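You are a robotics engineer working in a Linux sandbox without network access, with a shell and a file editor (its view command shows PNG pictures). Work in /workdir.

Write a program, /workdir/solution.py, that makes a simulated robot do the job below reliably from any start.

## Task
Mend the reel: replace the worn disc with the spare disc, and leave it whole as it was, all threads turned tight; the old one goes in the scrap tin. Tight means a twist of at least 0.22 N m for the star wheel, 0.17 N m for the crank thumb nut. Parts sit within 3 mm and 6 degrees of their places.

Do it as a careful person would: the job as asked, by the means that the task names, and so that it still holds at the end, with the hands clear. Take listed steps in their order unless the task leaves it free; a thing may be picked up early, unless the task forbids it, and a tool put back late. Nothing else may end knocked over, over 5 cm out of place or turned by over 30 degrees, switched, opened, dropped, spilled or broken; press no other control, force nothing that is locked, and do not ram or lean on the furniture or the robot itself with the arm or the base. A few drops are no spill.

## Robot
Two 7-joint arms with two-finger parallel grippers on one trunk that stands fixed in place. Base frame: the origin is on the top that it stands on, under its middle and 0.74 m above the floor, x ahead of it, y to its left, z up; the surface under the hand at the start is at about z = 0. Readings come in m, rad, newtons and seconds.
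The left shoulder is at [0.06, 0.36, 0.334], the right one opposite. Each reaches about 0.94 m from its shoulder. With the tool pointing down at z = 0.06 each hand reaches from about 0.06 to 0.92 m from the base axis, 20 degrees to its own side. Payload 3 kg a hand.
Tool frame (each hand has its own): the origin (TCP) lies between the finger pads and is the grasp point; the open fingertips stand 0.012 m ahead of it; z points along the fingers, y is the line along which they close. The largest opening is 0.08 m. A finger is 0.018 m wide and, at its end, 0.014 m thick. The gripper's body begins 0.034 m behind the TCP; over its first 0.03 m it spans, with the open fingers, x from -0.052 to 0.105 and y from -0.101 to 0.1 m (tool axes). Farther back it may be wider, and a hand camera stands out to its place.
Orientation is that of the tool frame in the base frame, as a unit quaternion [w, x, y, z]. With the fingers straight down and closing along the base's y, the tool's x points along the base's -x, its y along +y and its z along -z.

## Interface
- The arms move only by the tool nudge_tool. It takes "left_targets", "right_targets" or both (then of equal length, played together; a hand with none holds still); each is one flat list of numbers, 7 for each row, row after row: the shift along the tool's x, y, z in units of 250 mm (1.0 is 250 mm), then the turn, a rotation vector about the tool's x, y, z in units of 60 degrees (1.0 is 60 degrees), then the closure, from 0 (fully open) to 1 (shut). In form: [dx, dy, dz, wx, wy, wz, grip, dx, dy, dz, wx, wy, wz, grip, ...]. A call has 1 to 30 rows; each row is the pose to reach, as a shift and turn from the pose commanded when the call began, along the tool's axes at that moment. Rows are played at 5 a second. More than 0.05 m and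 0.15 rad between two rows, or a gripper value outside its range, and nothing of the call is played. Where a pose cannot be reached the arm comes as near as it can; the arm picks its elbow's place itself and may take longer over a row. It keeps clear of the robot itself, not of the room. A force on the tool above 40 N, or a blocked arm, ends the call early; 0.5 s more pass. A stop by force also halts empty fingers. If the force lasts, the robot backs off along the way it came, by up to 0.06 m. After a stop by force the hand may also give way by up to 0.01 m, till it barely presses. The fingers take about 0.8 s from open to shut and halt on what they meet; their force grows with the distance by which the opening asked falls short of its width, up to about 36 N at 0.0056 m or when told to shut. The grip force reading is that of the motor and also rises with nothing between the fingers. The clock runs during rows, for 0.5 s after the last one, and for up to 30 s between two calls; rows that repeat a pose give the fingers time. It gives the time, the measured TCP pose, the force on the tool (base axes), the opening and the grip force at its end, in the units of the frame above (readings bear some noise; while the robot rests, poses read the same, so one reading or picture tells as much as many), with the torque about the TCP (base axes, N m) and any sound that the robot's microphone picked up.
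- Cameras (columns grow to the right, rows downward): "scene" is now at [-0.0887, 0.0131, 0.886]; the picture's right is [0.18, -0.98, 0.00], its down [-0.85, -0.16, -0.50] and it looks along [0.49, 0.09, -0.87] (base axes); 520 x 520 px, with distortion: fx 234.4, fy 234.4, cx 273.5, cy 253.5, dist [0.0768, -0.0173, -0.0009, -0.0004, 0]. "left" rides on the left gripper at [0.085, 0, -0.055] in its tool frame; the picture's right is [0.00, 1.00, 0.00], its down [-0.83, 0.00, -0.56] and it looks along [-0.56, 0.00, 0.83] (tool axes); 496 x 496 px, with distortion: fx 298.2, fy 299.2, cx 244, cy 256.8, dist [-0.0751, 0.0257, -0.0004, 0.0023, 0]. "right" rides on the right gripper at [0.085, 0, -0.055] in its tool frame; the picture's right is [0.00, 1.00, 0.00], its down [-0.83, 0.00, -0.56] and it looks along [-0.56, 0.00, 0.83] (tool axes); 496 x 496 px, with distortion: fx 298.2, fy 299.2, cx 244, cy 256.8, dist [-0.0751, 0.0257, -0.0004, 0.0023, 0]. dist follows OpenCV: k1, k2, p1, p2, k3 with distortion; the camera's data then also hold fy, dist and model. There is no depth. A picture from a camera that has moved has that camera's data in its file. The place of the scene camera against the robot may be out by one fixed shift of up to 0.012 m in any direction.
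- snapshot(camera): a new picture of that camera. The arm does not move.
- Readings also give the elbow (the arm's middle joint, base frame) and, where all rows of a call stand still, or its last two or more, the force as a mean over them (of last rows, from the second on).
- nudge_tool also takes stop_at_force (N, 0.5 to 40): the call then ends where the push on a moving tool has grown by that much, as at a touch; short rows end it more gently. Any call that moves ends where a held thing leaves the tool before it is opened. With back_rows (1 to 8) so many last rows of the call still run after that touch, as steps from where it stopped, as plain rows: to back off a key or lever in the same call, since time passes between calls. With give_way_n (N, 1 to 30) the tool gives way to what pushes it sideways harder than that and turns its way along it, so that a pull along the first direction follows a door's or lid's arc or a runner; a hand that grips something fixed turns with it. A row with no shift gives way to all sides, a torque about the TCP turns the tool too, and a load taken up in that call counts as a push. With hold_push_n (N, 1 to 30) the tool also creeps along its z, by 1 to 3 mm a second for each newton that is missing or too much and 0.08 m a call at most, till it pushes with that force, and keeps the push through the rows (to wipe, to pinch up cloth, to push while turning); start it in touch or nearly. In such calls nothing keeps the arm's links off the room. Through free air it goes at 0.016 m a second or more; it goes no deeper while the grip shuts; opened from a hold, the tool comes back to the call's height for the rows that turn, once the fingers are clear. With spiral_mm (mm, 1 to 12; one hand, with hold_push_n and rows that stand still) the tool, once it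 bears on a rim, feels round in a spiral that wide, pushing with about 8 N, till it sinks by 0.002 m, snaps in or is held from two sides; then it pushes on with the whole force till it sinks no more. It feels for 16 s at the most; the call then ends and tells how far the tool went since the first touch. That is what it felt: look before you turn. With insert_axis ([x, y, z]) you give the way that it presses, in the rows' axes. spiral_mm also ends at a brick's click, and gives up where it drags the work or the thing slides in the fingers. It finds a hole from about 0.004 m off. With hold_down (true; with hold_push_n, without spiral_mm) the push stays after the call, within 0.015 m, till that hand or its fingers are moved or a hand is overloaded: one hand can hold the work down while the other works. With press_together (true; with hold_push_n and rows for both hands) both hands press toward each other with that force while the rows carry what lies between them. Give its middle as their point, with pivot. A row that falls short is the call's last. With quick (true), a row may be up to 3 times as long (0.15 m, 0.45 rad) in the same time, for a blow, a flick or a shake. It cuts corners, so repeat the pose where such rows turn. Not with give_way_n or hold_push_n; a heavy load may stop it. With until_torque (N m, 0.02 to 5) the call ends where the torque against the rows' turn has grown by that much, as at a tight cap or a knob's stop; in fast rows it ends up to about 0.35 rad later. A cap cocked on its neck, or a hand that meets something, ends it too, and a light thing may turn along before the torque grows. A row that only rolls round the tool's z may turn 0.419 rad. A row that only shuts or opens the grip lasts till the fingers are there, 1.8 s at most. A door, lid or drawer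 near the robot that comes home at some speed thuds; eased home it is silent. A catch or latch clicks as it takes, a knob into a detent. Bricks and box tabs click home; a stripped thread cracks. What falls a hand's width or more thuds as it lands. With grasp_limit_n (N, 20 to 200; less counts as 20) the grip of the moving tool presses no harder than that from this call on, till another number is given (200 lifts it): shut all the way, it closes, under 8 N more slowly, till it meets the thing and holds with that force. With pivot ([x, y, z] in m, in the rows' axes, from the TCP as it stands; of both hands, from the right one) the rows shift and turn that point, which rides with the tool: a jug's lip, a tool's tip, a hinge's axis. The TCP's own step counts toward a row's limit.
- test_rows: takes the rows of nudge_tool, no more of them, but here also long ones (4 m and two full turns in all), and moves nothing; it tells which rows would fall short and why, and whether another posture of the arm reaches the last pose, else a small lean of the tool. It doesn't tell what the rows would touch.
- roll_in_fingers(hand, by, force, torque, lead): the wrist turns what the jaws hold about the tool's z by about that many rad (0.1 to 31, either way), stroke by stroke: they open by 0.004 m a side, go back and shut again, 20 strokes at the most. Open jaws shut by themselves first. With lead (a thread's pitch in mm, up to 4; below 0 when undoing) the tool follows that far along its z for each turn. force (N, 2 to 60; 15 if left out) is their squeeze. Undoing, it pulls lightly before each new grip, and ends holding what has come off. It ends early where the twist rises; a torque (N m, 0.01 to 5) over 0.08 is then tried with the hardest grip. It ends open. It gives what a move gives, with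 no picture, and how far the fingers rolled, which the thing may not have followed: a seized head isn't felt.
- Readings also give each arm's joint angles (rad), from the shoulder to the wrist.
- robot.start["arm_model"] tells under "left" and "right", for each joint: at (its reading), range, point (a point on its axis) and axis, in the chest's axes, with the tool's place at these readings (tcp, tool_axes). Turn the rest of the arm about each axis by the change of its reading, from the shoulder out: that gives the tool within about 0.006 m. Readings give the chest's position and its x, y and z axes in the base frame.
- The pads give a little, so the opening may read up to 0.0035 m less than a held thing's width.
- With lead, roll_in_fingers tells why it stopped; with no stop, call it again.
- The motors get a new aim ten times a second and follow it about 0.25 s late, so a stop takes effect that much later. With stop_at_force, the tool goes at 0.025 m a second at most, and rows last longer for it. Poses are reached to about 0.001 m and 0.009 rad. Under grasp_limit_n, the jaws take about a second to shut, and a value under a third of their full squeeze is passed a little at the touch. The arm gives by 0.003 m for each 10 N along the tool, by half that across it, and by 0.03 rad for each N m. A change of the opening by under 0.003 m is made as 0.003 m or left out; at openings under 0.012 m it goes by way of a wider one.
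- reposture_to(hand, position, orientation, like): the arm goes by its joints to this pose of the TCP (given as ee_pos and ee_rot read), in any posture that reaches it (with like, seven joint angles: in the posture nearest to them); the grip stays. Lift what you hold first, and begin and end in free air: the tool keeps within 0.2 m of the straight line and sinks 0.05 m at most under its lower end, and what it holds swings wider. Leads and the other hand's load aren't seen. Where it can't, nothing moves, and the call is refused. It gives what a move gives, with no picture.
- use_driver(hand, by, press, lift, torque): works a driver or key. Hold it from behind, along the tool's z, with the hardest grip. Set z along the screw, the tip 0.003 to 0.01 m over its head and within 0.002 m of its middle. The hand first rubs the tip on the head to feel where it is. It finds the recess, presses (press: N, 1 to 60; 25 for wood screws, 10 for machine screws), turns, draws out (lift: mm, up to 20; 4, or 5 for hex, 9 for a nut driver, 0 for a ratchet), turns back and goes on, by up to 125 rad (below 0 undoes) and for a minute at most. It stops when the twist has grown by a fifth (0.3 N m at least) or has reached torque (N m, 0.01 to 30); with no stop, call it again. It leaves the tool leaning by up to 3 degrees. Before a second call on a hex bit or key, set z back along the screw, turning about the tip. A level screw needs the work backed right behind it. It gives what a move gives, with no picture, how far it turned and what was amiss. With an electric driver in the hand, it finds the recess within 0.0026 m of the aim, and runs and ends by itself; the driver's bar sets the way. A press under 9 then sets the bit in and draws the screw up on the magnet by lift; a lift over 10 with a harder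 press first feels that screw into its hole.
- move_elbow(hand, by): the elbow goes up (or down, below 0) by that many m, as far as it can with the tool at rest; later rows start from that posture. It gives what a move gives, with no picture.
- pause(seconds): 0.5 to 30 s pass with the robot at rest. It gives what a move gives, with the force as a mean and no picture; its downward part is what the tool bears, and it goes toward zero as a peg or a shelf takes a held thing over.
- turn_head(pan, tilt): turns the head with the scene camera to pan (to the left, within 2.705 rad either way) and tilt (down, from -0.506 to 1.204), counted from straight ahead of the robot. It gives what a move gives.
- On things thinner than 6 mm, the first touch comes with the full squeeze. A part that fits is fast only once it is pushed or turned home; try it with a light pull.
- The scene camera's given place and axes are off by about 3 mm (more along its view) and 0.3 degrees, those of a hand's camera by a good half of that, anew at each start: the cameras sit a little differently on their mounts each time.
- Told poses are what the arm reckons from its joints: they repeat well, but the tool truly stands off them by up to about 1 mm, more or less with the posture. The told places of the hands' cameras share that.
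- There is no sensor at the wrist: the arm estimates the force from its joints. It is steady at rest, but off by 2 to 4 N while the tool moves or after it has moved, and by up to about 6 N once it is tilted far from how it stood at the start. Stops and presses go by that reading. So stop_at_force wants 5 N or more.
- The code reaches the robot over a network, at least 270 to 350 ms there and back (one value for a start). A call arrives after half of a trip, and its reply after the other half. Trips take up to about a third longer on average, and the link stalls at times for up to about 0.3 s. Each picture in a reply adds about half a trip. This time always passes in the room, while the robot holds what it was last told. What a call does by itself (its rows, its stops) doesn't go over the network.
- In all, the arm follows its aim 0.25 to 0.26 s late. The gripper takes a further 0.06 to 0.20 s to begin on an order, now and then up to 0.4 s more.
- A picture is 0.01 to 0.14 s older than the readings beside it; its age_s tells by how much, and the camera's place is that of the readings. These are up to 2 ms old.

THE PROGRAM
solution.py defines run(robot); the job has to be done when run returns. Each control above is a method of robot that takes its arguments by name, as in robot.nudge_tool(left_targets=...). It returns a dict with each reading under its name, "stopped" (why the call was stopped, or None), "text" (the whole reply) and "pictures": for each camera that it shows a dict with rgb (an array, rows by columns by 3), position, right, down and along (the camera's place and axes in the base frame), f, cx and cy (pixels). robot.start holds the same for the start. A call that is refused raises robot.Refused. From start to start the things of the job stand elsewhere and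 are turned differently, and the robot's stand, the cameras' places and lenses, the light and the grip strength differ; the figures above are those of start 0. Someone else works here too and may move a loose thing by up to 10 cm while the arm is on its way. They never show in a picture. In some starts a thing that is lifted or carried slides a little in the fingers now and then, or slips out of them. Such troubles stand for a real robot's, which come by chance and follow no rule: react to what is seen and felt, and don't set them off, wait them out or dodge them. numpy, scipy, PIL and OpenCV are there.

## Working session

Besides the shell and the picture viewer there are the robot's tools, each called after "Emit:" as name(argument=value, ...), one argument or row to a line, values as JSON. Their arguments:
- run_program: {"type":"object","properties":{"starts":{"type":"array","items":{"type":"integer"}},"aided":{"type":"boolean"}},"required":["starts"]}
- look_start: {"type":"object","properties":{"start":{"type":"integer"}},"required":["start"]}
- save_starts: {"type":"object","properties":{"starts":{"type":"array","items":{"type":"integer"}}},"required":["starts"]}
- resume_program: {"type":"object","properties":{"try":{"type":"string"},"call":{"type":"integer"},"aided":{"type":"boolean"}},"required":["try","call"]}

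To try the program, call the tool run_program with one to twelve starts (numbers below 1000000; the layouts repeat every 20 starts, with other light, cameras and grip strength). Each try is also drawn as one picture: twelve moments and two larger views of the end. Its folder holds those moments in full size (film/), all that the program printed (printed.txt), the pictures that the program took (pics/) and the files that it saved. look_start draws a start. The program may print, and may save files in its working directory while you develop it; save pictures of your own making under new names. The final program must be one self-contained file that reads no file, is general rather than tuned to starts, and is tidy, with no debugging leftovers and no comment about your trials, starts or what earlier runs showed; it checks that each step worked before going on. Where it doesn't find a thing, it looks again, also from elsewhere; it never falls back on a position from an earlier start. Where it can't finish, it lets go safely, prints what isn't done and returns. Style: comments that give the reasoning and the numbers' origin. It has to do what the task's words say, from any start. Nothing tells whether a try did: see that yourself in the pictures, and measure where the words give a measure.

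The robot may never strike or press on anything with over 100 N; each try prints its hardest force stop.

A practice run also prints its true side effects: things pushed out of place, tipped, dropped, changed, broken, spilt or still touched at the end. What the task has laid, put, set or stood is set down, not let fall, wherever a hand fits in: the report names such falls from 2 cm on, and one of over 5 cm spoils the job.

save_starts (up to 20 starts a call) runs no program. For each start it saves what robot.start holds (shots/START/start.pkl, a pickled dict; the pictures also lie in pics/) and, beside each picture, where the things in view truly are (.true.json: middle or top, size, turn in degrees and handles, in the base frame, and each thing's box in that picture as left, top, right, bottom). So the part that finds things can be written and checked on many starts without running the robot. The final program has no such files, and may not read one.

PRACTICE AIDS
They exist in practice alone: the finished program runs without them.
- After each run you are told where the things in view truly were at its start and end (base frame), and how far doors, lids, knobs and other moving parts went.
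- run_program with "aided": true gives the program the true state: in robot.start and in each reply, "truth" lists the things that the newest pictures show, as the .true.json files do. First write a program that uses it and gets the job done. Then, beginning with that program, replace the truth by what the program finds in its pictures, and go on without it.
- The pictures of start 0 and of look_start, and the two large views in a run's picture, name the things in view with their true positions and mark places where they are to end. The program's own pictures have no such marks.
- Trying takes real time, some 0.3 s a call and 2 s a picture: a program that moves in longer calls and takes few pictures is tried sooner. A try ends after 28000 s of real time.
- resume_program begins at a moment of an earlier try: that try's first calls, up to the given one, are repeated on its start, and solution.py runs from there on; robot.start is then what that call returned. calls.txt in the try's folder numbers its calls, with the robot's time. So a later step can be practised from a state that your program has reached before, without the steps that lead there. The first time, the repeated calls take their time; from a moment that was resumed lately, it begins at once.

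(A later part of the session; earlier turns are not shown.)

View /workdir/pics/m.png

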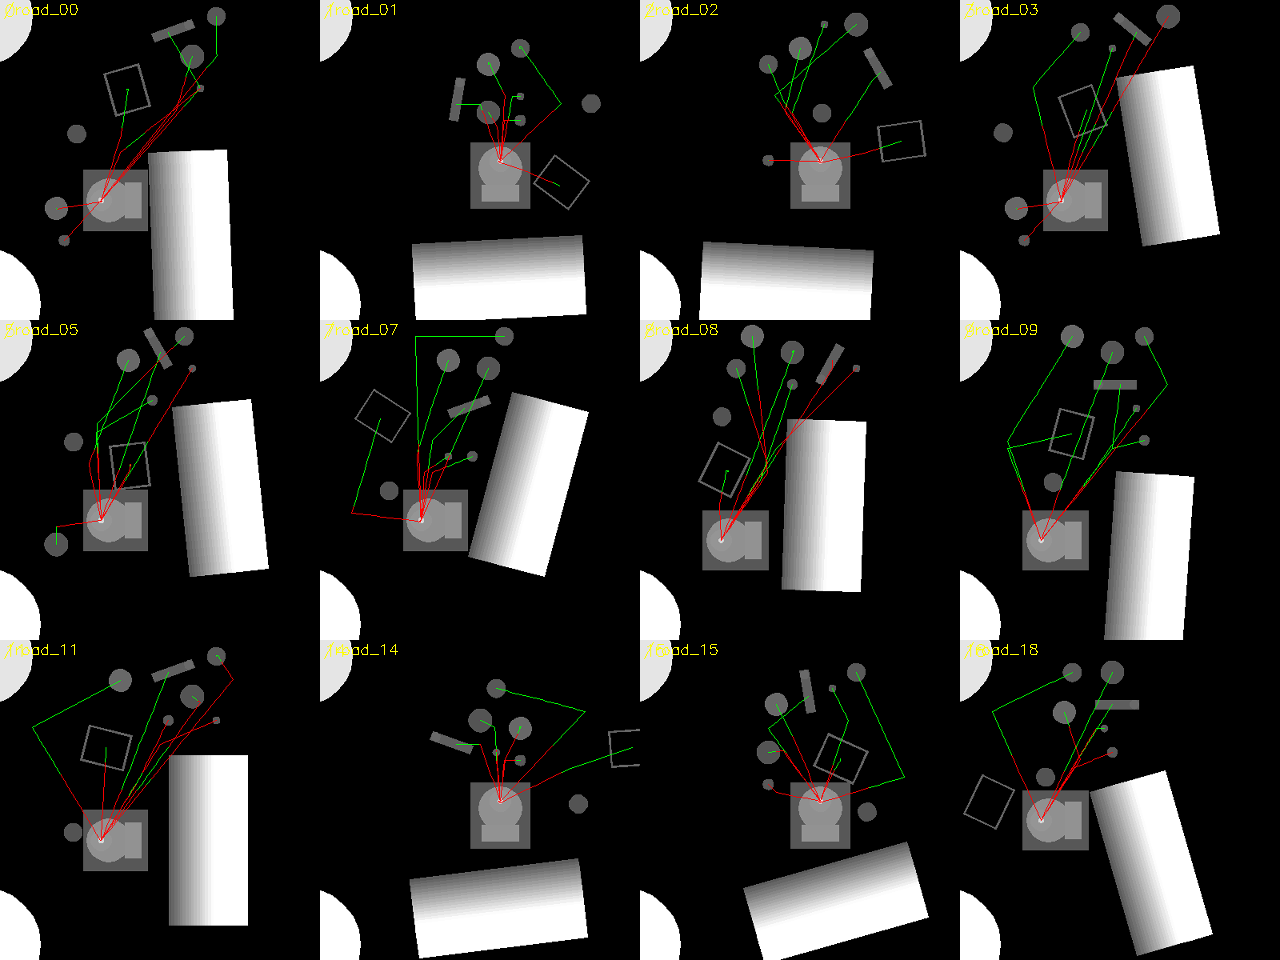

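```bash
cd /workdir && ls && ls dev && wc -l src/*.py && cat src/a_head.py
```

```text
data
dev
pics
runs
shots
solution.py
src
src_031
src_033
src_036
src_037
src_039
start0
tab.py
build.py
cam.py
d45.py
d54.py
d55.py
d56.py
d57.py
d58.py
d59.py
drops.py
ds.py
e1.py
e10.py
e11.py
e12.py
e13.py
e14.py
e15.py
e16.py
e17.py
e18.py
e19.py
e2.py
e20.py
e3.py
e4.py
e5.py
e6.py
e7.py
e8.py
e9.py
ed.py
harness.py
keep.sh
lib0.py
lib1.py
lint.py
mkexp.py
mont.py
plan_test.py
road_test.py
shifts.pkl
slides.py
st.py
stub.py
t1.py
t18.py
t2.py
t3.py
t4.py
t_arm.py
t_over.py
tq.py
tq2.py
v1.py
v10.py
v11.py
v12.py
v13.py
v14.py
v15.py
v16.py
v17.py
v18.py
v2.py
v3.py
v4.py
v5.py
v6.py
v7.py
v8.py
v9.py
vlib.py
ways.pkl
  180 src/a_head.py
  181 src/b_arm.py
  286 src/c_room.py
  328 src/d_see.py
  686 src/e_job.py
 1661 total
"""Mend the trolling reel: swap the worn drag disc for the spare and build the reel up again.

The stack on the shaft is, from the top: thumb nut, crank, star wheel, sleeve, cover, pressure
plate, worn disc. The right hand takes these off one by one and stands them on the bench, lays the
worn disc in the tin, and puts the spare disc and the others back in reverse order.

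Lengths are in m and angles in degrees, except in the outline models, which are drawn in mm.
"""
from collections import Counter
from copy import copy
from dataclasses import dataclass, replace
from functools import cached_property
from itertools import islice, tee
from operator import itemgetter

import cv2
import numpy as np
from scipy.spatial.transform import Rotation

MM = 0.001
UP = np.array([0.0, 0.0, 1.0])


class Trouble(Exception):
    """A step did not work; the text says which."""


class Lost(Trouble):
    """The part in the hand has left the fingers, or is stuck where they must leave it."""


def spin(angle):
    """Rotation about the vertical, counter-clockwise from above."""
    return Rotation.from_euler('z', angle, degrees=True).as_matrix()


def wrap(angle, period=360.0):
    return (angle + period / 2) % period - period / 2


def bearing(v):
    return float(np.degrees(np.arctan2(v[1], v[0])))


def hand_axes(heading, tilt=0.0):
    """Tool axes with the camera on the side `heading`, the fingers leaning `tilt` that way."""
    lean = Rotation.from_euler('y', tilt, degrees=True).as_matrix()
    return spin(heading) @ np.diag([1.0, -1.0, -1.0]) @ lean


def heading_of(axes):
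    return bearing(axes[:, 1]) + 90.0


def tilt_of(axes):
    return float(np.degrees(np.arcsin(axes[2, 0])))


def circle(x, y, radius, count=24):
    a = np.arange(count) * 2 * np.pi / count
    return np.c_[x + radius * np.cos(a), y + radius * np.sin(a)]


def box(x0, x1, y0, y1):
    return np.array([[x0, y0], [x1, y0], [x1, y1], [x0, y1]], float)


# ---------------------------------------------------------------------------------------------
# The things. Sizes and heights are measured on the reel; its frame has the origin on the bench
# under the shaft, x toward the crank's knob and y toward the black foot.

STUD_TOP = 0.176    # tip of the shaft
HOVER = 0.34        # for swings: the leaflet's 0.265, the fingers, and 0.05 that a swing may sink
TIN_FLOOR = 0.004
TIN_OPENING = 0.054
PADS = np.array([0.0, 0.0, 0.003])        # their middle, in tool axes
CAMERA = np.array([0.085, 0.0, -0.055])
ANY_HEADING = range(0, 360, 30)
# The palm would meet the tip of the shaft before upright fingers reach the lowest four parts.
# Leaning this much it passes the shaft by 20 mm and still clears the bench.
LEAN = 45.0
BACK_LEAN = -25.0   # the other way round, this leaves the camera 11 mm over the bench
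ANY_LEAN = (0, 15, 30, -12, BACK_LEAN, LEAN)


@dataclass(frozen=True, eq=False)
class Grip:
    """How the hand holds a part."""
    at: tuple               # the point of the part that is midway between the pads
    width: float            # what the jaws read on it
    opening: float          # jaws while passing it
    tilt: float = 0.0       # lean of the hand
    twist: float = 0.0      # the part's direction less the hand's heading

    @property
    def anchor(self):
        """The middle of the part's underside, in tool axes."""
        return PADS - hand_axes(-self.twist, self.tilt).T @ self.at

    def shifted(self, off):
        """The same with the part this far from there, in tool axes."""
        return replace(self, at=self.at - hand_axes(-self.twist, self.tilt) @ off)

    def varied(self, tilt, turn=0.0):
        """The same with another lean, or from another side."""
        return replace(self, tilt=tilt, twist=self.twist + turn)


@dataclass(frozen=True, eq=False)
class Thing:
    name: str
    solids: list            # (footprint in mm, top in mm), for keeping clear of it
    seat: float = 0.0       # height of its underside on the reel
    grip: Grip = None       # the one that it needs there
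    period: float = 0.0     # it looks the same after this turn; 0 for round things
    upright: object = None  # if this is a part that has fallen over: the part as it should stand,
    release: Grip = None    # and how to let go of it so that it does

    @property
    def radius(self):
        return max(np.linalg.norm(outline, axis=1).max() for outline, _ in self.solids) * MM

    def other_grips(self):
        """Grips that will do just to move it. One laid out for upright fingers is too low to lean."""
        return [self.grip.varied(tilt, turn) for tilt in (ANY_LEAN if self.grip.tilt else [0])
                for turn in ((0, 180) if self.period else [0])]


def round_solid(radius, top):
    return [(circle(0, 0, radius), top)]


# Upright pads reach 9 mm below their middle and leaning ones 12.8 mm, so each grip leaves 1 to 3 mm
# to whatever the part rests on.
DISC_GRIP = Grip((0, 0, 0.0138), 0.045, 0.060, LEAN)
NUT = Thing('thumb nut', round_solid(13, 16), 0.169, Grip((0, 0, 0.012), 0.024, 0.033))
CRANK = Thing('crank', [(box(-41, 66, -11, 11), 23), (circle(55, 0, 11), 38)], 0.161,
              Grip((0, 0, 0.0105), 0.022, 0.036), period=360)
# One pad takes an arm's tip (28 mm out) and the other sits in the notch opposite (18 mm out).
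# That grip locks by its shape, whereas a grip on two tips slides off under torque.
STAR = Thing('star wheel', round_solid(29, 11), 0.149, Grip((0.0044, 0, 0.0105), 0.045, 0.076, twist=-90), period=72)
SLEEVE = Thing('sleeve', round_solid(9, 16), 0.133, Grip((0, 0, 0.012), 0.017, 0.032))
COVER = Thing('cover', round_solid(28, 36), 0.097, Grip((0, 0, 0.015), 0.055, 0.070, LEAN))
PLATE = Thing('pressure plate', round_solid(23, 16), 0.105, DISC_GRIP)
WORN = Thing('worn disc', round_solid(23, 9), 0.096, DISC_GRIP)
SPARE = Thing('spare disc', round_solid(23, 9), 0.096, DISC_GRIP)
STACK = (NUT, CRANK, STAR, SLEEVE, COVER, PLATE, WORN)
REBUILD = (SPARE, PLATE, COVER, SLEEVE, STAR, CRANK, NUT)
SMALL = (NUT, SLEEVE)


@dataclass(frozen=True)
class Thread:
    start: float    # height of the part's underside where the thread takes it
    length: float   # turn from there to the seat; both threads are right-handed
    sweep: float    # turn of one stroke
    tight: float    # twist that the task asks for, N m


# Round the nut the fingers have 36 degrees either way between the crank's knob and counterweight.
# The star's stroke is three of its five arms, so that every grip is the same.
THREADS = {NUT: Thread(0.174, 1915, 72, 0.17), STAR: Thread(0.157, 2170, 216, 0.22)}

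REEL = Thing('reel', [(box(-75, 75, -45, 117), 14), (circle(0, 18, 54), 89),
                      (box(-45, 45, 60, 100), 92), (circle(0, 0, 26), 96), (circle(0, 0, 6), 176)],
             period=360)
TIN = Thing('scrap tin', [(box(x0, x1, y0, y1), 28) for x0, x1, y0, y1 in (
    (-55, 55, -45, -42), (-55, 55, 42, 45), (-55, -52, -45, 45), (52, 55, -45, 45))], period=180)
# The leaflet is an A3 sheet that leans back on a prop: 193 mm deep, its top edge 265 mm high.
LEAFLET = Thing('leaflet', [(box(-212, 212, y, 98), min(268, 2 * (y + 108))) for y in range(-98, 36, 7)],
                period=360)


@dataclass
class Place:
    """Where a thing is: the middle of its underside, and its direction."""
    at: np.ndarray
    yaw: float = 0.0
```

```bash
cd /workdir && cat src/b_arm.py
```

```text
# ---------------------------------------------------------------------------------------------
# Moving the arm

class Arm:
    """One arm. Rows count from the pose last commanded, which the robot does not tell, and under
    load that is not the measured one; so it is kept here, as `p` and `axes`."""

    def __init__(self, robot, side):
        self.robot, self.side, self.reply = robot, side, robot.start
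        self.p, self.axes = self.measured()
        self.closure = 0.0
        model = robot.start['arm_model'][side]
        chest = np.array(robot.start['chest position'])
        self.rest = np.array(model['at'])
        self.limits = np.array(model['range'])
        self.joints = np.array(model['point']) + chest
        self.hinges = np.array(model['axis']) / np.linalg.norm(model['axis'], axis=1)[:, None]
        self.rest_tcp = np.array(model['tcp']) + chest
        self.rest_axes = Rotation.from_matrix(np.array(model['tool_axes']).T).as_matrix()

    def read(self, name):
        return self.reply[f'{self.side}_{name}']

    def measured(self):
        w, x, y, z = self.read('ee_rot')
        return np.array(self.read('ee_pos')), Rotation.from_quat([x, y, z, w]).as_matrix()

    def catch_up(self):
        """After a stop, the robot goes on from the measured pose."""
        self.p, self.axes = self.measured()
        if 'left the tool' in (self.reply['stopped'] or ''):
            raise Lost('a part slipped out of the fingers')

    def forward(self, angles):
        """TCP, tool axes, and a point on and the direction of each joint's axis."""
        turn, shift, points, hinges = np.eye(3), np.zeros(3), [], []
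        for joint, hinge, angle in zip(self.joints, self.hinges, angles - self.rest):
            points.append(turn @ joint + shift)
            hinges.append(turn @ hinge)
            step = cv2.Rodrigues(hinges[-1] * angle)[0]
            turn, shift = step @ turn, step @ (shift - points[-1]) + points[-1]
        return turn @ self.rest_tcp + shift, turn @ self.rest_axes, np.array(points), np.array(hinges)

    def easy_heading(self, p):
        """The heading at which the last joint is in the middle of its range."""
        return bearing(p - self.joints[0]) + 225.0

    def winding(self, p, axes):
        """The heading, counted such that a turn from one to another keeps the last joint in range."""
        return self.easy_heading(p) + wrap(heading_of(axes) - self.easy_heading(p))

    def posture(self, p, axes, angles=None):
        """Elbow-up joint angles for a pose, 0.15 rad inside their limits; None if there are none."""
        low, high = self.limits[:, 0] + 0.15, self.limits[:, 1] - 0.15
        if angles is None:
            roll = self.limits[6].mean() - np.radians(wrap(heading_of(axes) - self.easy_heading(p)))
            angles = np.array([np.radians(bearing(p - self.joints[0])), 0.1, 0, 2.1, 0, 1.0, roll])
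        for step in range(40):
            tcp, now, points, hinges = self.forward(angles)
            miss = np.r_[p - tcp, 0.3 * cv2.Rodrigues(axes @ now.T)[0].ravel()]
            jacobian = np.r_[np.cross(hinges, tcp - points).T, 0.3 * hinges.T]
            inverse = jacobian.T @ np.linalg.inv(jacobian @ jacobian.T + 1e-4 * np.eye(6))
            change = inverse @ miss
            if step < 28:
                # The spare freedom keeps the elbow over the arm and the joints off their limits.
                wish = 0.5 * (np.maximum(0, low + 0.3 - angles) - np.maximum(0, angles - high + 0.3))
                wish[2] -= 0.3 * angles[2]
                change += wish - inverse @ jacobian @ wish
            angles = np.clip(angles + change * min(1, 0.4 / (np.abs(change).max() + 1e-9)), low, high)
        # Nothing is known of the room beside the robot, so the arm stays within its stand's width.
        inside = points[:, 1].min() > self.joints[0, 1] - 0.09
        return angles if inside and np.linalg.norm(miss) < 0.5 * MM else None

    def rows(self, poses):
        rows, last = [], np.zeros(3)
        for p, axes, closure in poses:
            turn = Rotation.from_matrix(self.axes.T @ axes).as_rotvec()
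            if np.linalg.norm(turn - last) > np.pi:     # past half a turn, go on the same way round
                turn *= 1 - 2 * np.pi / np.linalg.norm(turn)
            rows += np.r_[self.axes.T @ (p - self.p) / 0.25, turn / (np.pi / 3), closure].tolist()
            last = turn
        return rows

    def play(self, poses, **options):
        """Go through (TCP, axes, closure) poses; False if one of the options ended that early."""
        for first in range(0, len(poses), 30):
            batch = poses[first:first + 30]
            self.reply = self.robot.nudge_tool(**{f'{self.side}_targets': self.rows(batch)}, **options)
            goal, axes, self.closure = batch[-1]
            stop = self.reply['stopped']
            if not stop:
                self.p, self.axes = goal, axes
                if np.linalg.norm(self.measured()[0] - goal) > 0.008:
                    self.catch_up()
                    raise Trouble('the arm fell short of a pose')
                continue
            if "row's line" in stop:
                way = (goal - self.p) / (np.linalg.norm(goal - self.p) + 1e-9)
                self.p = self.p + way * (way @ (self.measured()[0] - self.p))
            else:
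                self.catch_up()
            if not options or 'limit' in stop or 'blocked' in stop:
                raise Trouble(f'the arm was {stop}')
            return False
        return True

    def line(self, p, step):
        count = max(1, int(np.ceil(np.linalg.norm(p - self.p) / step)))
        return [(self.p + (p - self.p) * i / count, self.axes, self.closure) for i in range(1, count + 1)]

    def move(self, p):
        """Straight through free air. The arm lags by a row, so the last one is given twice."""
        poses = self.line(p, 0.04)
        self.play(poses + poses[-1:])

    def steer(self, p, axes):
        """A short move with a turn about the vertical."""
        turn = wrap(heading_of(axes) - heading_of(self.axes))
        count = int(max(abs(turn) / 8, np.linalg.norm(p - self.p) / 0.04)) + 1
        poses = [(self.p + (p - self.p) * i / count, spin(turn * i / count) @ self.axes, self.closure)
                 for i in range(1, count + 1)]
        self.play(poses + poses[-1:])

    def feel(self, z, force=5.0):
        """Straight up or down to height z; False if something was met on the way."""
        return self.play(self.line(np.r_[self.p[:2], z], 4 * MM), stop_at_force=force)

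    def push(self, way, poses, **options):
        """Go through these poses while pushing lightly up or down."""
        self.reply = self.robot.nudge_tool(**{f'{self.side}_targets': self.rows(poses[:30])}, **options,
                                           hold_push_n=6, insert_axis=(self.axes.T @ way).tolist())
        self.catch_up()

    def spiral(self, way):
        """Feel round on a ledge till the held part gets past it."""
        self.push(way, [(self.p, self.axes, self.closure)] * 2, spiral_mm=3)

    def rise(self, z):
        if self.p[2] < z - MM:
            self.move(np.r_[self.p[:2], z])

    def jaws(self, opening):
        self.play([(self.p, self.axes, 1 - opening / 0.08)])
        return self.read('opening')

    def swing(self, p, axes, angles, halvings=2):
        """To a pose by the joints. This also ends any drift of the elbow and of the kept pose. Where
        the robot refuses a wide swing, the same way is gone in shorter legs."""
        x, y, z, w = Rotation.from_matrix(axes).as_quat().tolist()
        try:
            self.reply = self.robot.reposture_to(
                hand=self.side, position=p.tolist(), orientation=[w, x, y, z], like=angles.tolist())
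        except self.robot.Refused:
            half = (self.read('joint angles') + angles) / 2
            return (halvings > 0 and self.swing(*self.forward(half)[:2], half, halvings - 1)
                    and self.swing(p, axes, angles, halvings - 1))
        if self.reply['stopped'] or np.linalg.norm(self.measured()[0] - p) > 0.005:
            self.catch_up()
            return False
        self.p, self.axes = p, axes
        return True

    def can_follow(self, poses):
        """Whether these poses are clear of the robot's own body and limits; it tests 30 at most."""
        rows = self.rows(poses[:-1:len(poses) // 30 + 1] + poses[-1:])
        return 'every row is in reach' in self.robot.test_rows(**{f'{self.side}_targets': rows})['text']

    def roll(self, angle):
        """Round the tool's own upright axis, where rows may be 24 degrees."""
        count = int(np.ceil(abs(angle) / 23))
        return [(self.p, spin(angle * i / count) @ self.axes, self.closure) for i in range(1, count + 1)]

    def orbit(self, centre, angle, climb):
        """Round an upright thread through `centre`; rows that also shift may turn 8.6 degrees."""
        poses = []
        for a in np.linspace(0, angle, int(np.ceil(abs(angle) / 8)) + 1)[1:]:
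            p = centre + spin(a) @ (self.p - centre) + UP * climb * a / angle
            poses.append((p, spin(a) @ self.axes, self.closure))
        return poses
```

```bash
cd /workdir && cat src/c_room.py
```

```text
# ---------------------------------------------------------------------------------------------
# Keeping clear of things

def block(xs, ys, zs, step):
    """Points on the faces of a box given in mm."""
    grid = np.stack(np.meshgrid(*[np.linspace(a, b, int(np.ceil((b - a) / step)) + 1)
                                  for a, b in (xs, ys, zs)]), -1).reshape(-1, 3)
    return grid[((grid == grid.min(0)) | (grid == grid.max(0))).any(1)] * MM


# The gripper's body in tool axes, from its data sheet and from pictures of it: palm, motor
# housing, box, camera with its bracket, and wrist.
BODY = np.vstack([block((-21, 21), (-102, 102), (-64, -34), 10),
                  block((-33, 33), (-102, 102), (-105, -64), 14),
                  block((-53, -28), (-35, 35), (-86, -47), 10),
                  block((74, 114), (-24, 24), (-86, -49), 10),
                  block((30, 80), (-24, 24), (-90, -68), 12),
                  block((-46, 46), (-46, 46), (-200, -105), 16)])


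def hand_points(opening):
    """The hand in tool axes. A finger is 14 mm thick at the pad and stands 26 mm out higher up."""
    finger = []
    for z in np.arange(12, -37, -4.0):
        out = np.interp(-z, [4, 25], [14.5, 26])
        finger += [(x, y, z) for x in (-9.5, -3, 3, 9.5) for y in np.linspace(0, out, 5)]
    finger = np.array(finger) * MM + [0, opening / 2, 0]
    return np.vstack([finger, finger * [1, -1, 1], BODY])


def footprints(thing, place):
    return [(outline * MM @ spin(place.yaw)[:2, :2].T + place.at[:2], place.at[2] + top * MM)
            for outline, top in thing.solids]


class HeightMap:
    """The height of whatever stands on the bench, grown by a margin. The hand comes down from
    above, so a pose that is over the map has a clear way to it as well."""
    CELL, CORNER, SIZE = 2 * MM, np.array([-0.3, -0.8]), 800
    # The robot's post and the feet of its two arms, with the left arm's shoulder.
    ROBOT = [(circle(0, 0, 0.06), 1.0), (circle(0.06, 0.36, 0.14), 0.45), (circle(0.06, -0.36, 0.12), 0.2)]

    def __init__(self, places, margin):
        self.top = np.full((self.SIZE, self.SIZE), -4 * MM, np.float32)   # fingers may touch the bench
        solids = self.ROBOT + [s for thing, place in places.items() for s in footprints(thing, place)]
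        for outline, top in sorted(solids, key=lambda solid: solid[1]):
            cv2.fillPoly(self.top, [self.cells(outline)], float(top + margin / 2))
        across = 2 * round(margin / self.CELL) + 1
        self.top = cv2.dilate(self.top, cv2.getStructuringElement(cv2.MORPH_ELLIPSE, (across, across)))

    def cells(self, points):
        return np.clip(np.rint((points[..., :2] - self.CORNER) / self.CELL), 0, self.SIZE - 1).astype(np.int32)

    def depths(self, points):
        """How far each point is under the map."""
        cells = self.cells(points)
        return self.top[cells[:, 1], cells[:, 0]] - points[:, 2]

    def clears(self, points):
        return self.depths(points).max() < 0

    @cached_property
    def distances(self):
        return cv2.distanceTransform((self.top < 0).astype(np.uint8), cv2.DIST_L2, 5) * self.CELL

    def room(self, spots):
        """Distance from each spot to the nearest thing."""
        cells = self.cells(spots)
        return self.distances[cells[..., 1], cells[..., 0]]

    def crowding(self, starts, ends, radius):
        """The lengths of straight ways for a part, counted up to sevenfold where it passes near things."""
        near = np.maximum(0, 1 - self.room(np.linspace(starts, ends, 40)) / (radius + 0.04))
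        return np.linalg.norm((ends - starts)[:, :2], axis=1) * (1 + 6 * near.mean(0))


def grid(xs, ys, step, z=0.0):
    return np.array([(x, y, z) for x in np.arange(*xs, step) for y in np.arange(*ys, step)])


def arm_points(arm, angles):
    """The underside of the wrist and the forearm, as balls of 65 mm radius. The forearm reaches
    the wrist from one side, 70 mm along the sixth joint's axis."""
    _, _, joints, hinges = arm.forward(angles)
    forearm = joints[4] + np.array([(0, 0.07), (-0.06, 0.06), (-0.12, 0.05), (-0.18, 0.03)]) @ hinges[4:6]
    balls = np.vstack([forearm, np.linspace(joints[4], joints[6], 4)])
    shell = np.vstack([np.c_[circle(0, 0, r, 12), np.full(12, -np.sqrt(0.065 ** 2 - r ** 2))]
                       for r in (0.0, 0.035, 0.055, 0.065)])
    return (balls[:, None] + shell).reshape(-1, 3)


@dataclass
class Approach:
    """A hand pose, the point above it from where the hand comes down, and the joint angles there."""
    p: np.ndarray
    axes: np.ndarray
    above: np.ndarray
    angles: np.ndarray
    ease: float     # rad to the nearest joint limit, less if the hand cannot start from high up


def easiest(ways):
    return sorted(filter(None, ways), key=lambda way: -way.ease)


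class Bench:
    """What stands where, and where that leaves room for the hand."""

    def __init__(self, arm):
        self.arm, self.places = arm, {}
        self.crank_yaw = None   # as it was found, and is to be left
        self.troubled = []      # approaches that came to nothing

    def on_reel(self, part):
        """Whether a part is on the shaft."""
        place = self.places.get(part)
        return bool(place and place.at[2] > 0.09 and np.linalg.norm((place.at - self.places[REEL].at)[:2]) < 0.005)

    def in_tin(self, part):
        place, tin = self.places.get(part), self.places.get(TIN)
        return bool(place and tin and (np.abs((place.at - tin.at) @ spin(tin.yaw)) < [0.045, 0.035, 0.01]).all())

    def heights(self, margin, but=None):
        return HeightMap({t: place for t, place in self.places.items() if t is not but}, margin)

    def approach(self, heights, at, heading, grip):
        """The pose that holds a part at this point, if the hand can come down to it."""
        def posture(p, start=None):
            angles = self.arm.posture(p, axes, start)
            return angles if angles is not None and heights.clears(arm_points(self.arm, angles)) else None

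        axes = hand_axes(heading, grip.tilt)
        p = at - axes @ grip.anchor
        low = posture(p) if heights.clears(p + hand_points(grip.opening) @ axes.T) else None
        if low is None:
            return None
        # Near its own foot the arm cannot lift the hand far without throwing the elbow back.
        for z in (HOVER, 0.28, 0.22, 0.16):
            above = np.r_[p[:2], max(p[2], z)]
            high = posture(above, low)
            if high is not None:
                play = np.abs(np.array([low, high])[:, :, None] - self.arm.limits).min()
                return Approach(p, axes, above, high, play - (HOVER - z))
        return None

    def clear_swing(self, start, end):
        """Whether the hand, with 15 mm more for a load, passes over everything between two postures.
        These may themselves be within the margin, if the way from them leaves it at once or steadily."""
        heights, hand, inside = self.heights(0.02), hand_points(0.08), []
        for angles in np.linspace(start, end, 25):
            p, axes = self.arm.forward(angles)[:2]
            points = np.vstack([p + hand @ axes.T - 0.015 * UP, arm_points(self.arm, angles)])
            inside.append((heights.depths(points) > 0).sum())
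        if all(inside):
            return False
        ends = [counts[:counts.index(0)] for counts in (inside, inside[::-1])]
        return sum(map(sum, ends)) == sum(inside) and all(len(end) < 4 or max(end) == end[0] for end in ends)

    def road(self, corners, load, heights):
        """Poses that take the hand and a load (points in tool axes) through these corners, each an
        (x, y, heading, tilt), no higher than the things on the way demand. None if the arm cannot."""
        arm, stations = self.arm, corners[:1]
        for start, end in zip(corners, corners[1:]):
            shift, turn = np.linalg.norm((end - start).reshape(2, 2), axis=1)
            stations += list(np.linspace(start, end, int(np.ceil(max(shift / 0.02, turn / 8))) + 1)[1:])
        level_poses = [(np.array([x, y, 0]), hand_axes(heading, tilt)) for x, y, heading, tilt in stations]
        hand = np.vstack([hand_points(arm.read('opening')), load])
        # 45 mm is over any loose thing, wherever it may have been moved.
        needed = np.array([max(heights.depths(cloud).max() + 6 * MM, 0.045 - cloud[:, 2].min())
                           for cloud in (p + hand @ axes.T for p, axes in level_poses)])
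        needed[0] = max(needed[0], arm.p[2])
        poses, angles = [], np.array(arm.read('joint angles'))
        for row, (p, axes) in enumerate(level_poses):
            # The arm cuts corners, so each height is kept a row longer; then 40 mm a row.
            p = p + UP * (needed - 0.04 * np.maximum(0, np.abs(np.arange(len(needed)) - row) - 1)).max()
            angles = arm.posture(p, axes, angles)
            if angles is None or not heights.clears(arm_points(arm, angles)):
                return None
            poses.append((p, axes, arm.closure))
        return poses

    def low_road(self, way, load, radius):
        """A road to above a pose, with one bend to keep the load over open bench. The hand turns
        before, along or after it, wherever it can do that lowest."""
        arm, bare, heights = self.arm, self.heights(0), self.heights(0.016)
        bends = self.top(radius)
        bend = bends[np.argmin(bare.crowding(arm.p, bends, radius) + bare.crowding(bends, way.p, radius))]
        first, last = ([arm.winding(p, axes), tilt_of(axes)] for p, axes in ((arm.p, arm.axes), (way.p, way.axes)))
        for points in ([arm.p, arm.p, bend, way.p, way.p], [arm.p, arm.p, way.p, way.p]):
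            roads = [self.road([np.r_[p[:2], first if i < turned else last] for i, p in enumerate(points)],
                               load, heights) for turned in range(1, len(points))]
            if any(roads):
                return min(filter(None, roads), key=lambda poses: sum(p[2] ** 2 for p, _, _ in poses))
        return None

    def fitting(self, part):
        """The grip for the reel. The crank is held with the camera on the knob's side, where it sees its
        direction best, unless the wrist then lacks the 40 degrees either way that the nut needs."""
        if part is CRANK and abs(wrap(self.crank_yaw - self.arm.easy_heading(self.places[REEL].at))) > 115:
            return part.grip.varied(0, 180)
        return part.grip

    def at_reel(self, part, grip, headings):
        """Ways to hold a part at its seat. The grips are laid out to fit the reel and its stack."""
        heights = HeightMap({t: place for t, place in self.places.items() if t is LEAFLET}, 0.02)
        at = self.places[REEL].at + part.seat * UP
        return easiest(self.approach(heights, at, heading, grip) for heading in headings)

    def on_bench(self, part, grip):
        """Ways to take a part from the bench, first those that leave a wide berth."""
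        place = self.places[part]
        headings = place.yaw - grip.twist + np.arange(0, 360, part.period or 10)
        for margin, ease in ((0.016, 0.4), (0.005, 0.0)):
            heights = self.heights(margin, but=part)
            ways = easiest(self.approach(heights, place.at, heading, grip) for heading in headings)
            yield from (way for way in ways if way.ease > ease)

    def top(self, radius):
        """Spots where a part is surely on the bench. The robot stands square on it, so it reaches as
        far to the sides as the robot's two feet, and as far ahead as anything stands on it."""
        ahead = max(outline[:, 0].max() for thing, place in self.places.items()
                    for outline, _ in footprints(thing, place))
        return grid((0.18, min(ahead, 0.8) - radius), (-0.36, 0.29), 0.02)

    def spots(self, heights, radius):
        """Free spots, the best first: close to other things so as to save room, but away from the
        tin and the spare disc, round which the leaning hand needs some 0.17 m."""
        spots = self.top(radius)
        room = heights.room(spots)
        cost = room + 0.3 * np.linalg.norm(spots - self.places[REEL].at, axis=1) + 0.2 * spots[:, 1]
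        for thing in (TIN, SPARE):
            if thing in self.places and not self.on_reel(thing):
                cost += 4 * np.maximum(0, 0.17 - np.linalg.norm(spots - self.places[thing].at, axis=1))
        for way in self.troubled[-2:]:      # something may have been moved there
            cost += np.linalg.norm((spots - way.p)[:, :2], axis=1) < 0.1
        return [spots[i] for i in np.argsort(cost) if room[i] > radius + 0.02]

    def parkings(self, part, grip, retake):
        """Ways to stand a part on the bench so that the grip `retake` can get it again."""
        for margin, ease in ((0.016, 0.45), (0.007, 0.2)):
            heights = self.heights(margin)

            def ways(spot, headings, grip):
                return [way for way in easiest(self.approach(heights, spot, heading, grip) for heading in headings)
                        if way.ease > ease]

            for spot in self.spots(heights, part.radius):
                again = ways(spot, range(0, 360, 20), retake)
                headings = [heading_of(way.axes) + retake.twist - grip.twist for way in again]
                if again and not part.period and retake.tilt != grip.tilt:
                    headings = range(0, 360, 20)
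                yield from ways(spot, headings, grip)[:1]

    def touches(self, at):
        """Ways to put the shut fingertips on whatever lies at a point, 16 mm high or so."""
        heights = HeightMap({t: place for t, place in self.places.items() if t in (REEL, LEAFLET) or self.on_reel(t)},
                            3 * MM)
        for tilt in ANY_LEAN:
            yield from easiest(self.approach(heights, at, heading, Grip((0, 0, 0.028), 0, 0, tilt))
                               for heading in range(0, 360, 10))

    def opening_near(self, at, radius):
        """The spot with 40 mm of room round a part to which it has the shortest free way."""
        bare = self.heights(0)
        spots = np.array(self.spots(bare, radius + 0.02))
        return spots[bare.crowding(at, spots, 0).argmin()]

    def into_tin(self, grip):
        """Ways to lay a disc in the tin. The rim may keep a leaning hand a little above the
        floor; the jaws then open by only 4 mm a side, or they would wedge the tin."""
        tin, heights, grip = self.places[TIN], self.heights(4 * MM), replace(grip, opening=TIN_OPENING)
        for gap, ease in ((0, 0.4), (4, 0.4), (8, 0.4), (0, 0), (4, 0), (8, 0), (12, 0)):
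            ways = easiest(self.approach(heights, tin.at + spin(heading) @ [ahead, 0, TIN_FLOOR + gap * MM],
                                         heading, grip)
                           for heading in tin.yaw + np.arange(0, 360, 10) for ahead in (0, 10 * MM))
            yield from (way for way in ways if way.ease > ease)

    def overlooks(self, at, height):
        """Ways to have the camera look straight down on a point from that height, as it does at a lean
        of 34. If there are none, it draws back toward a high point in the middle of the arm's reach."""
        heights, camera = self.heights(0.03), Grip((0, 0, 0), 0.08, 0.08, 34).shifted(CAMERA - PADS)
        for eye in np.linspace(np.r_[at[:2], height], (0.45, -0.15, max(height, 0.5)), 7):
            ways = easiest(self.approach(heights, eye, heading, camera) for heading in ANY_HEADING)
            if ways:
                return ways
        return []
```

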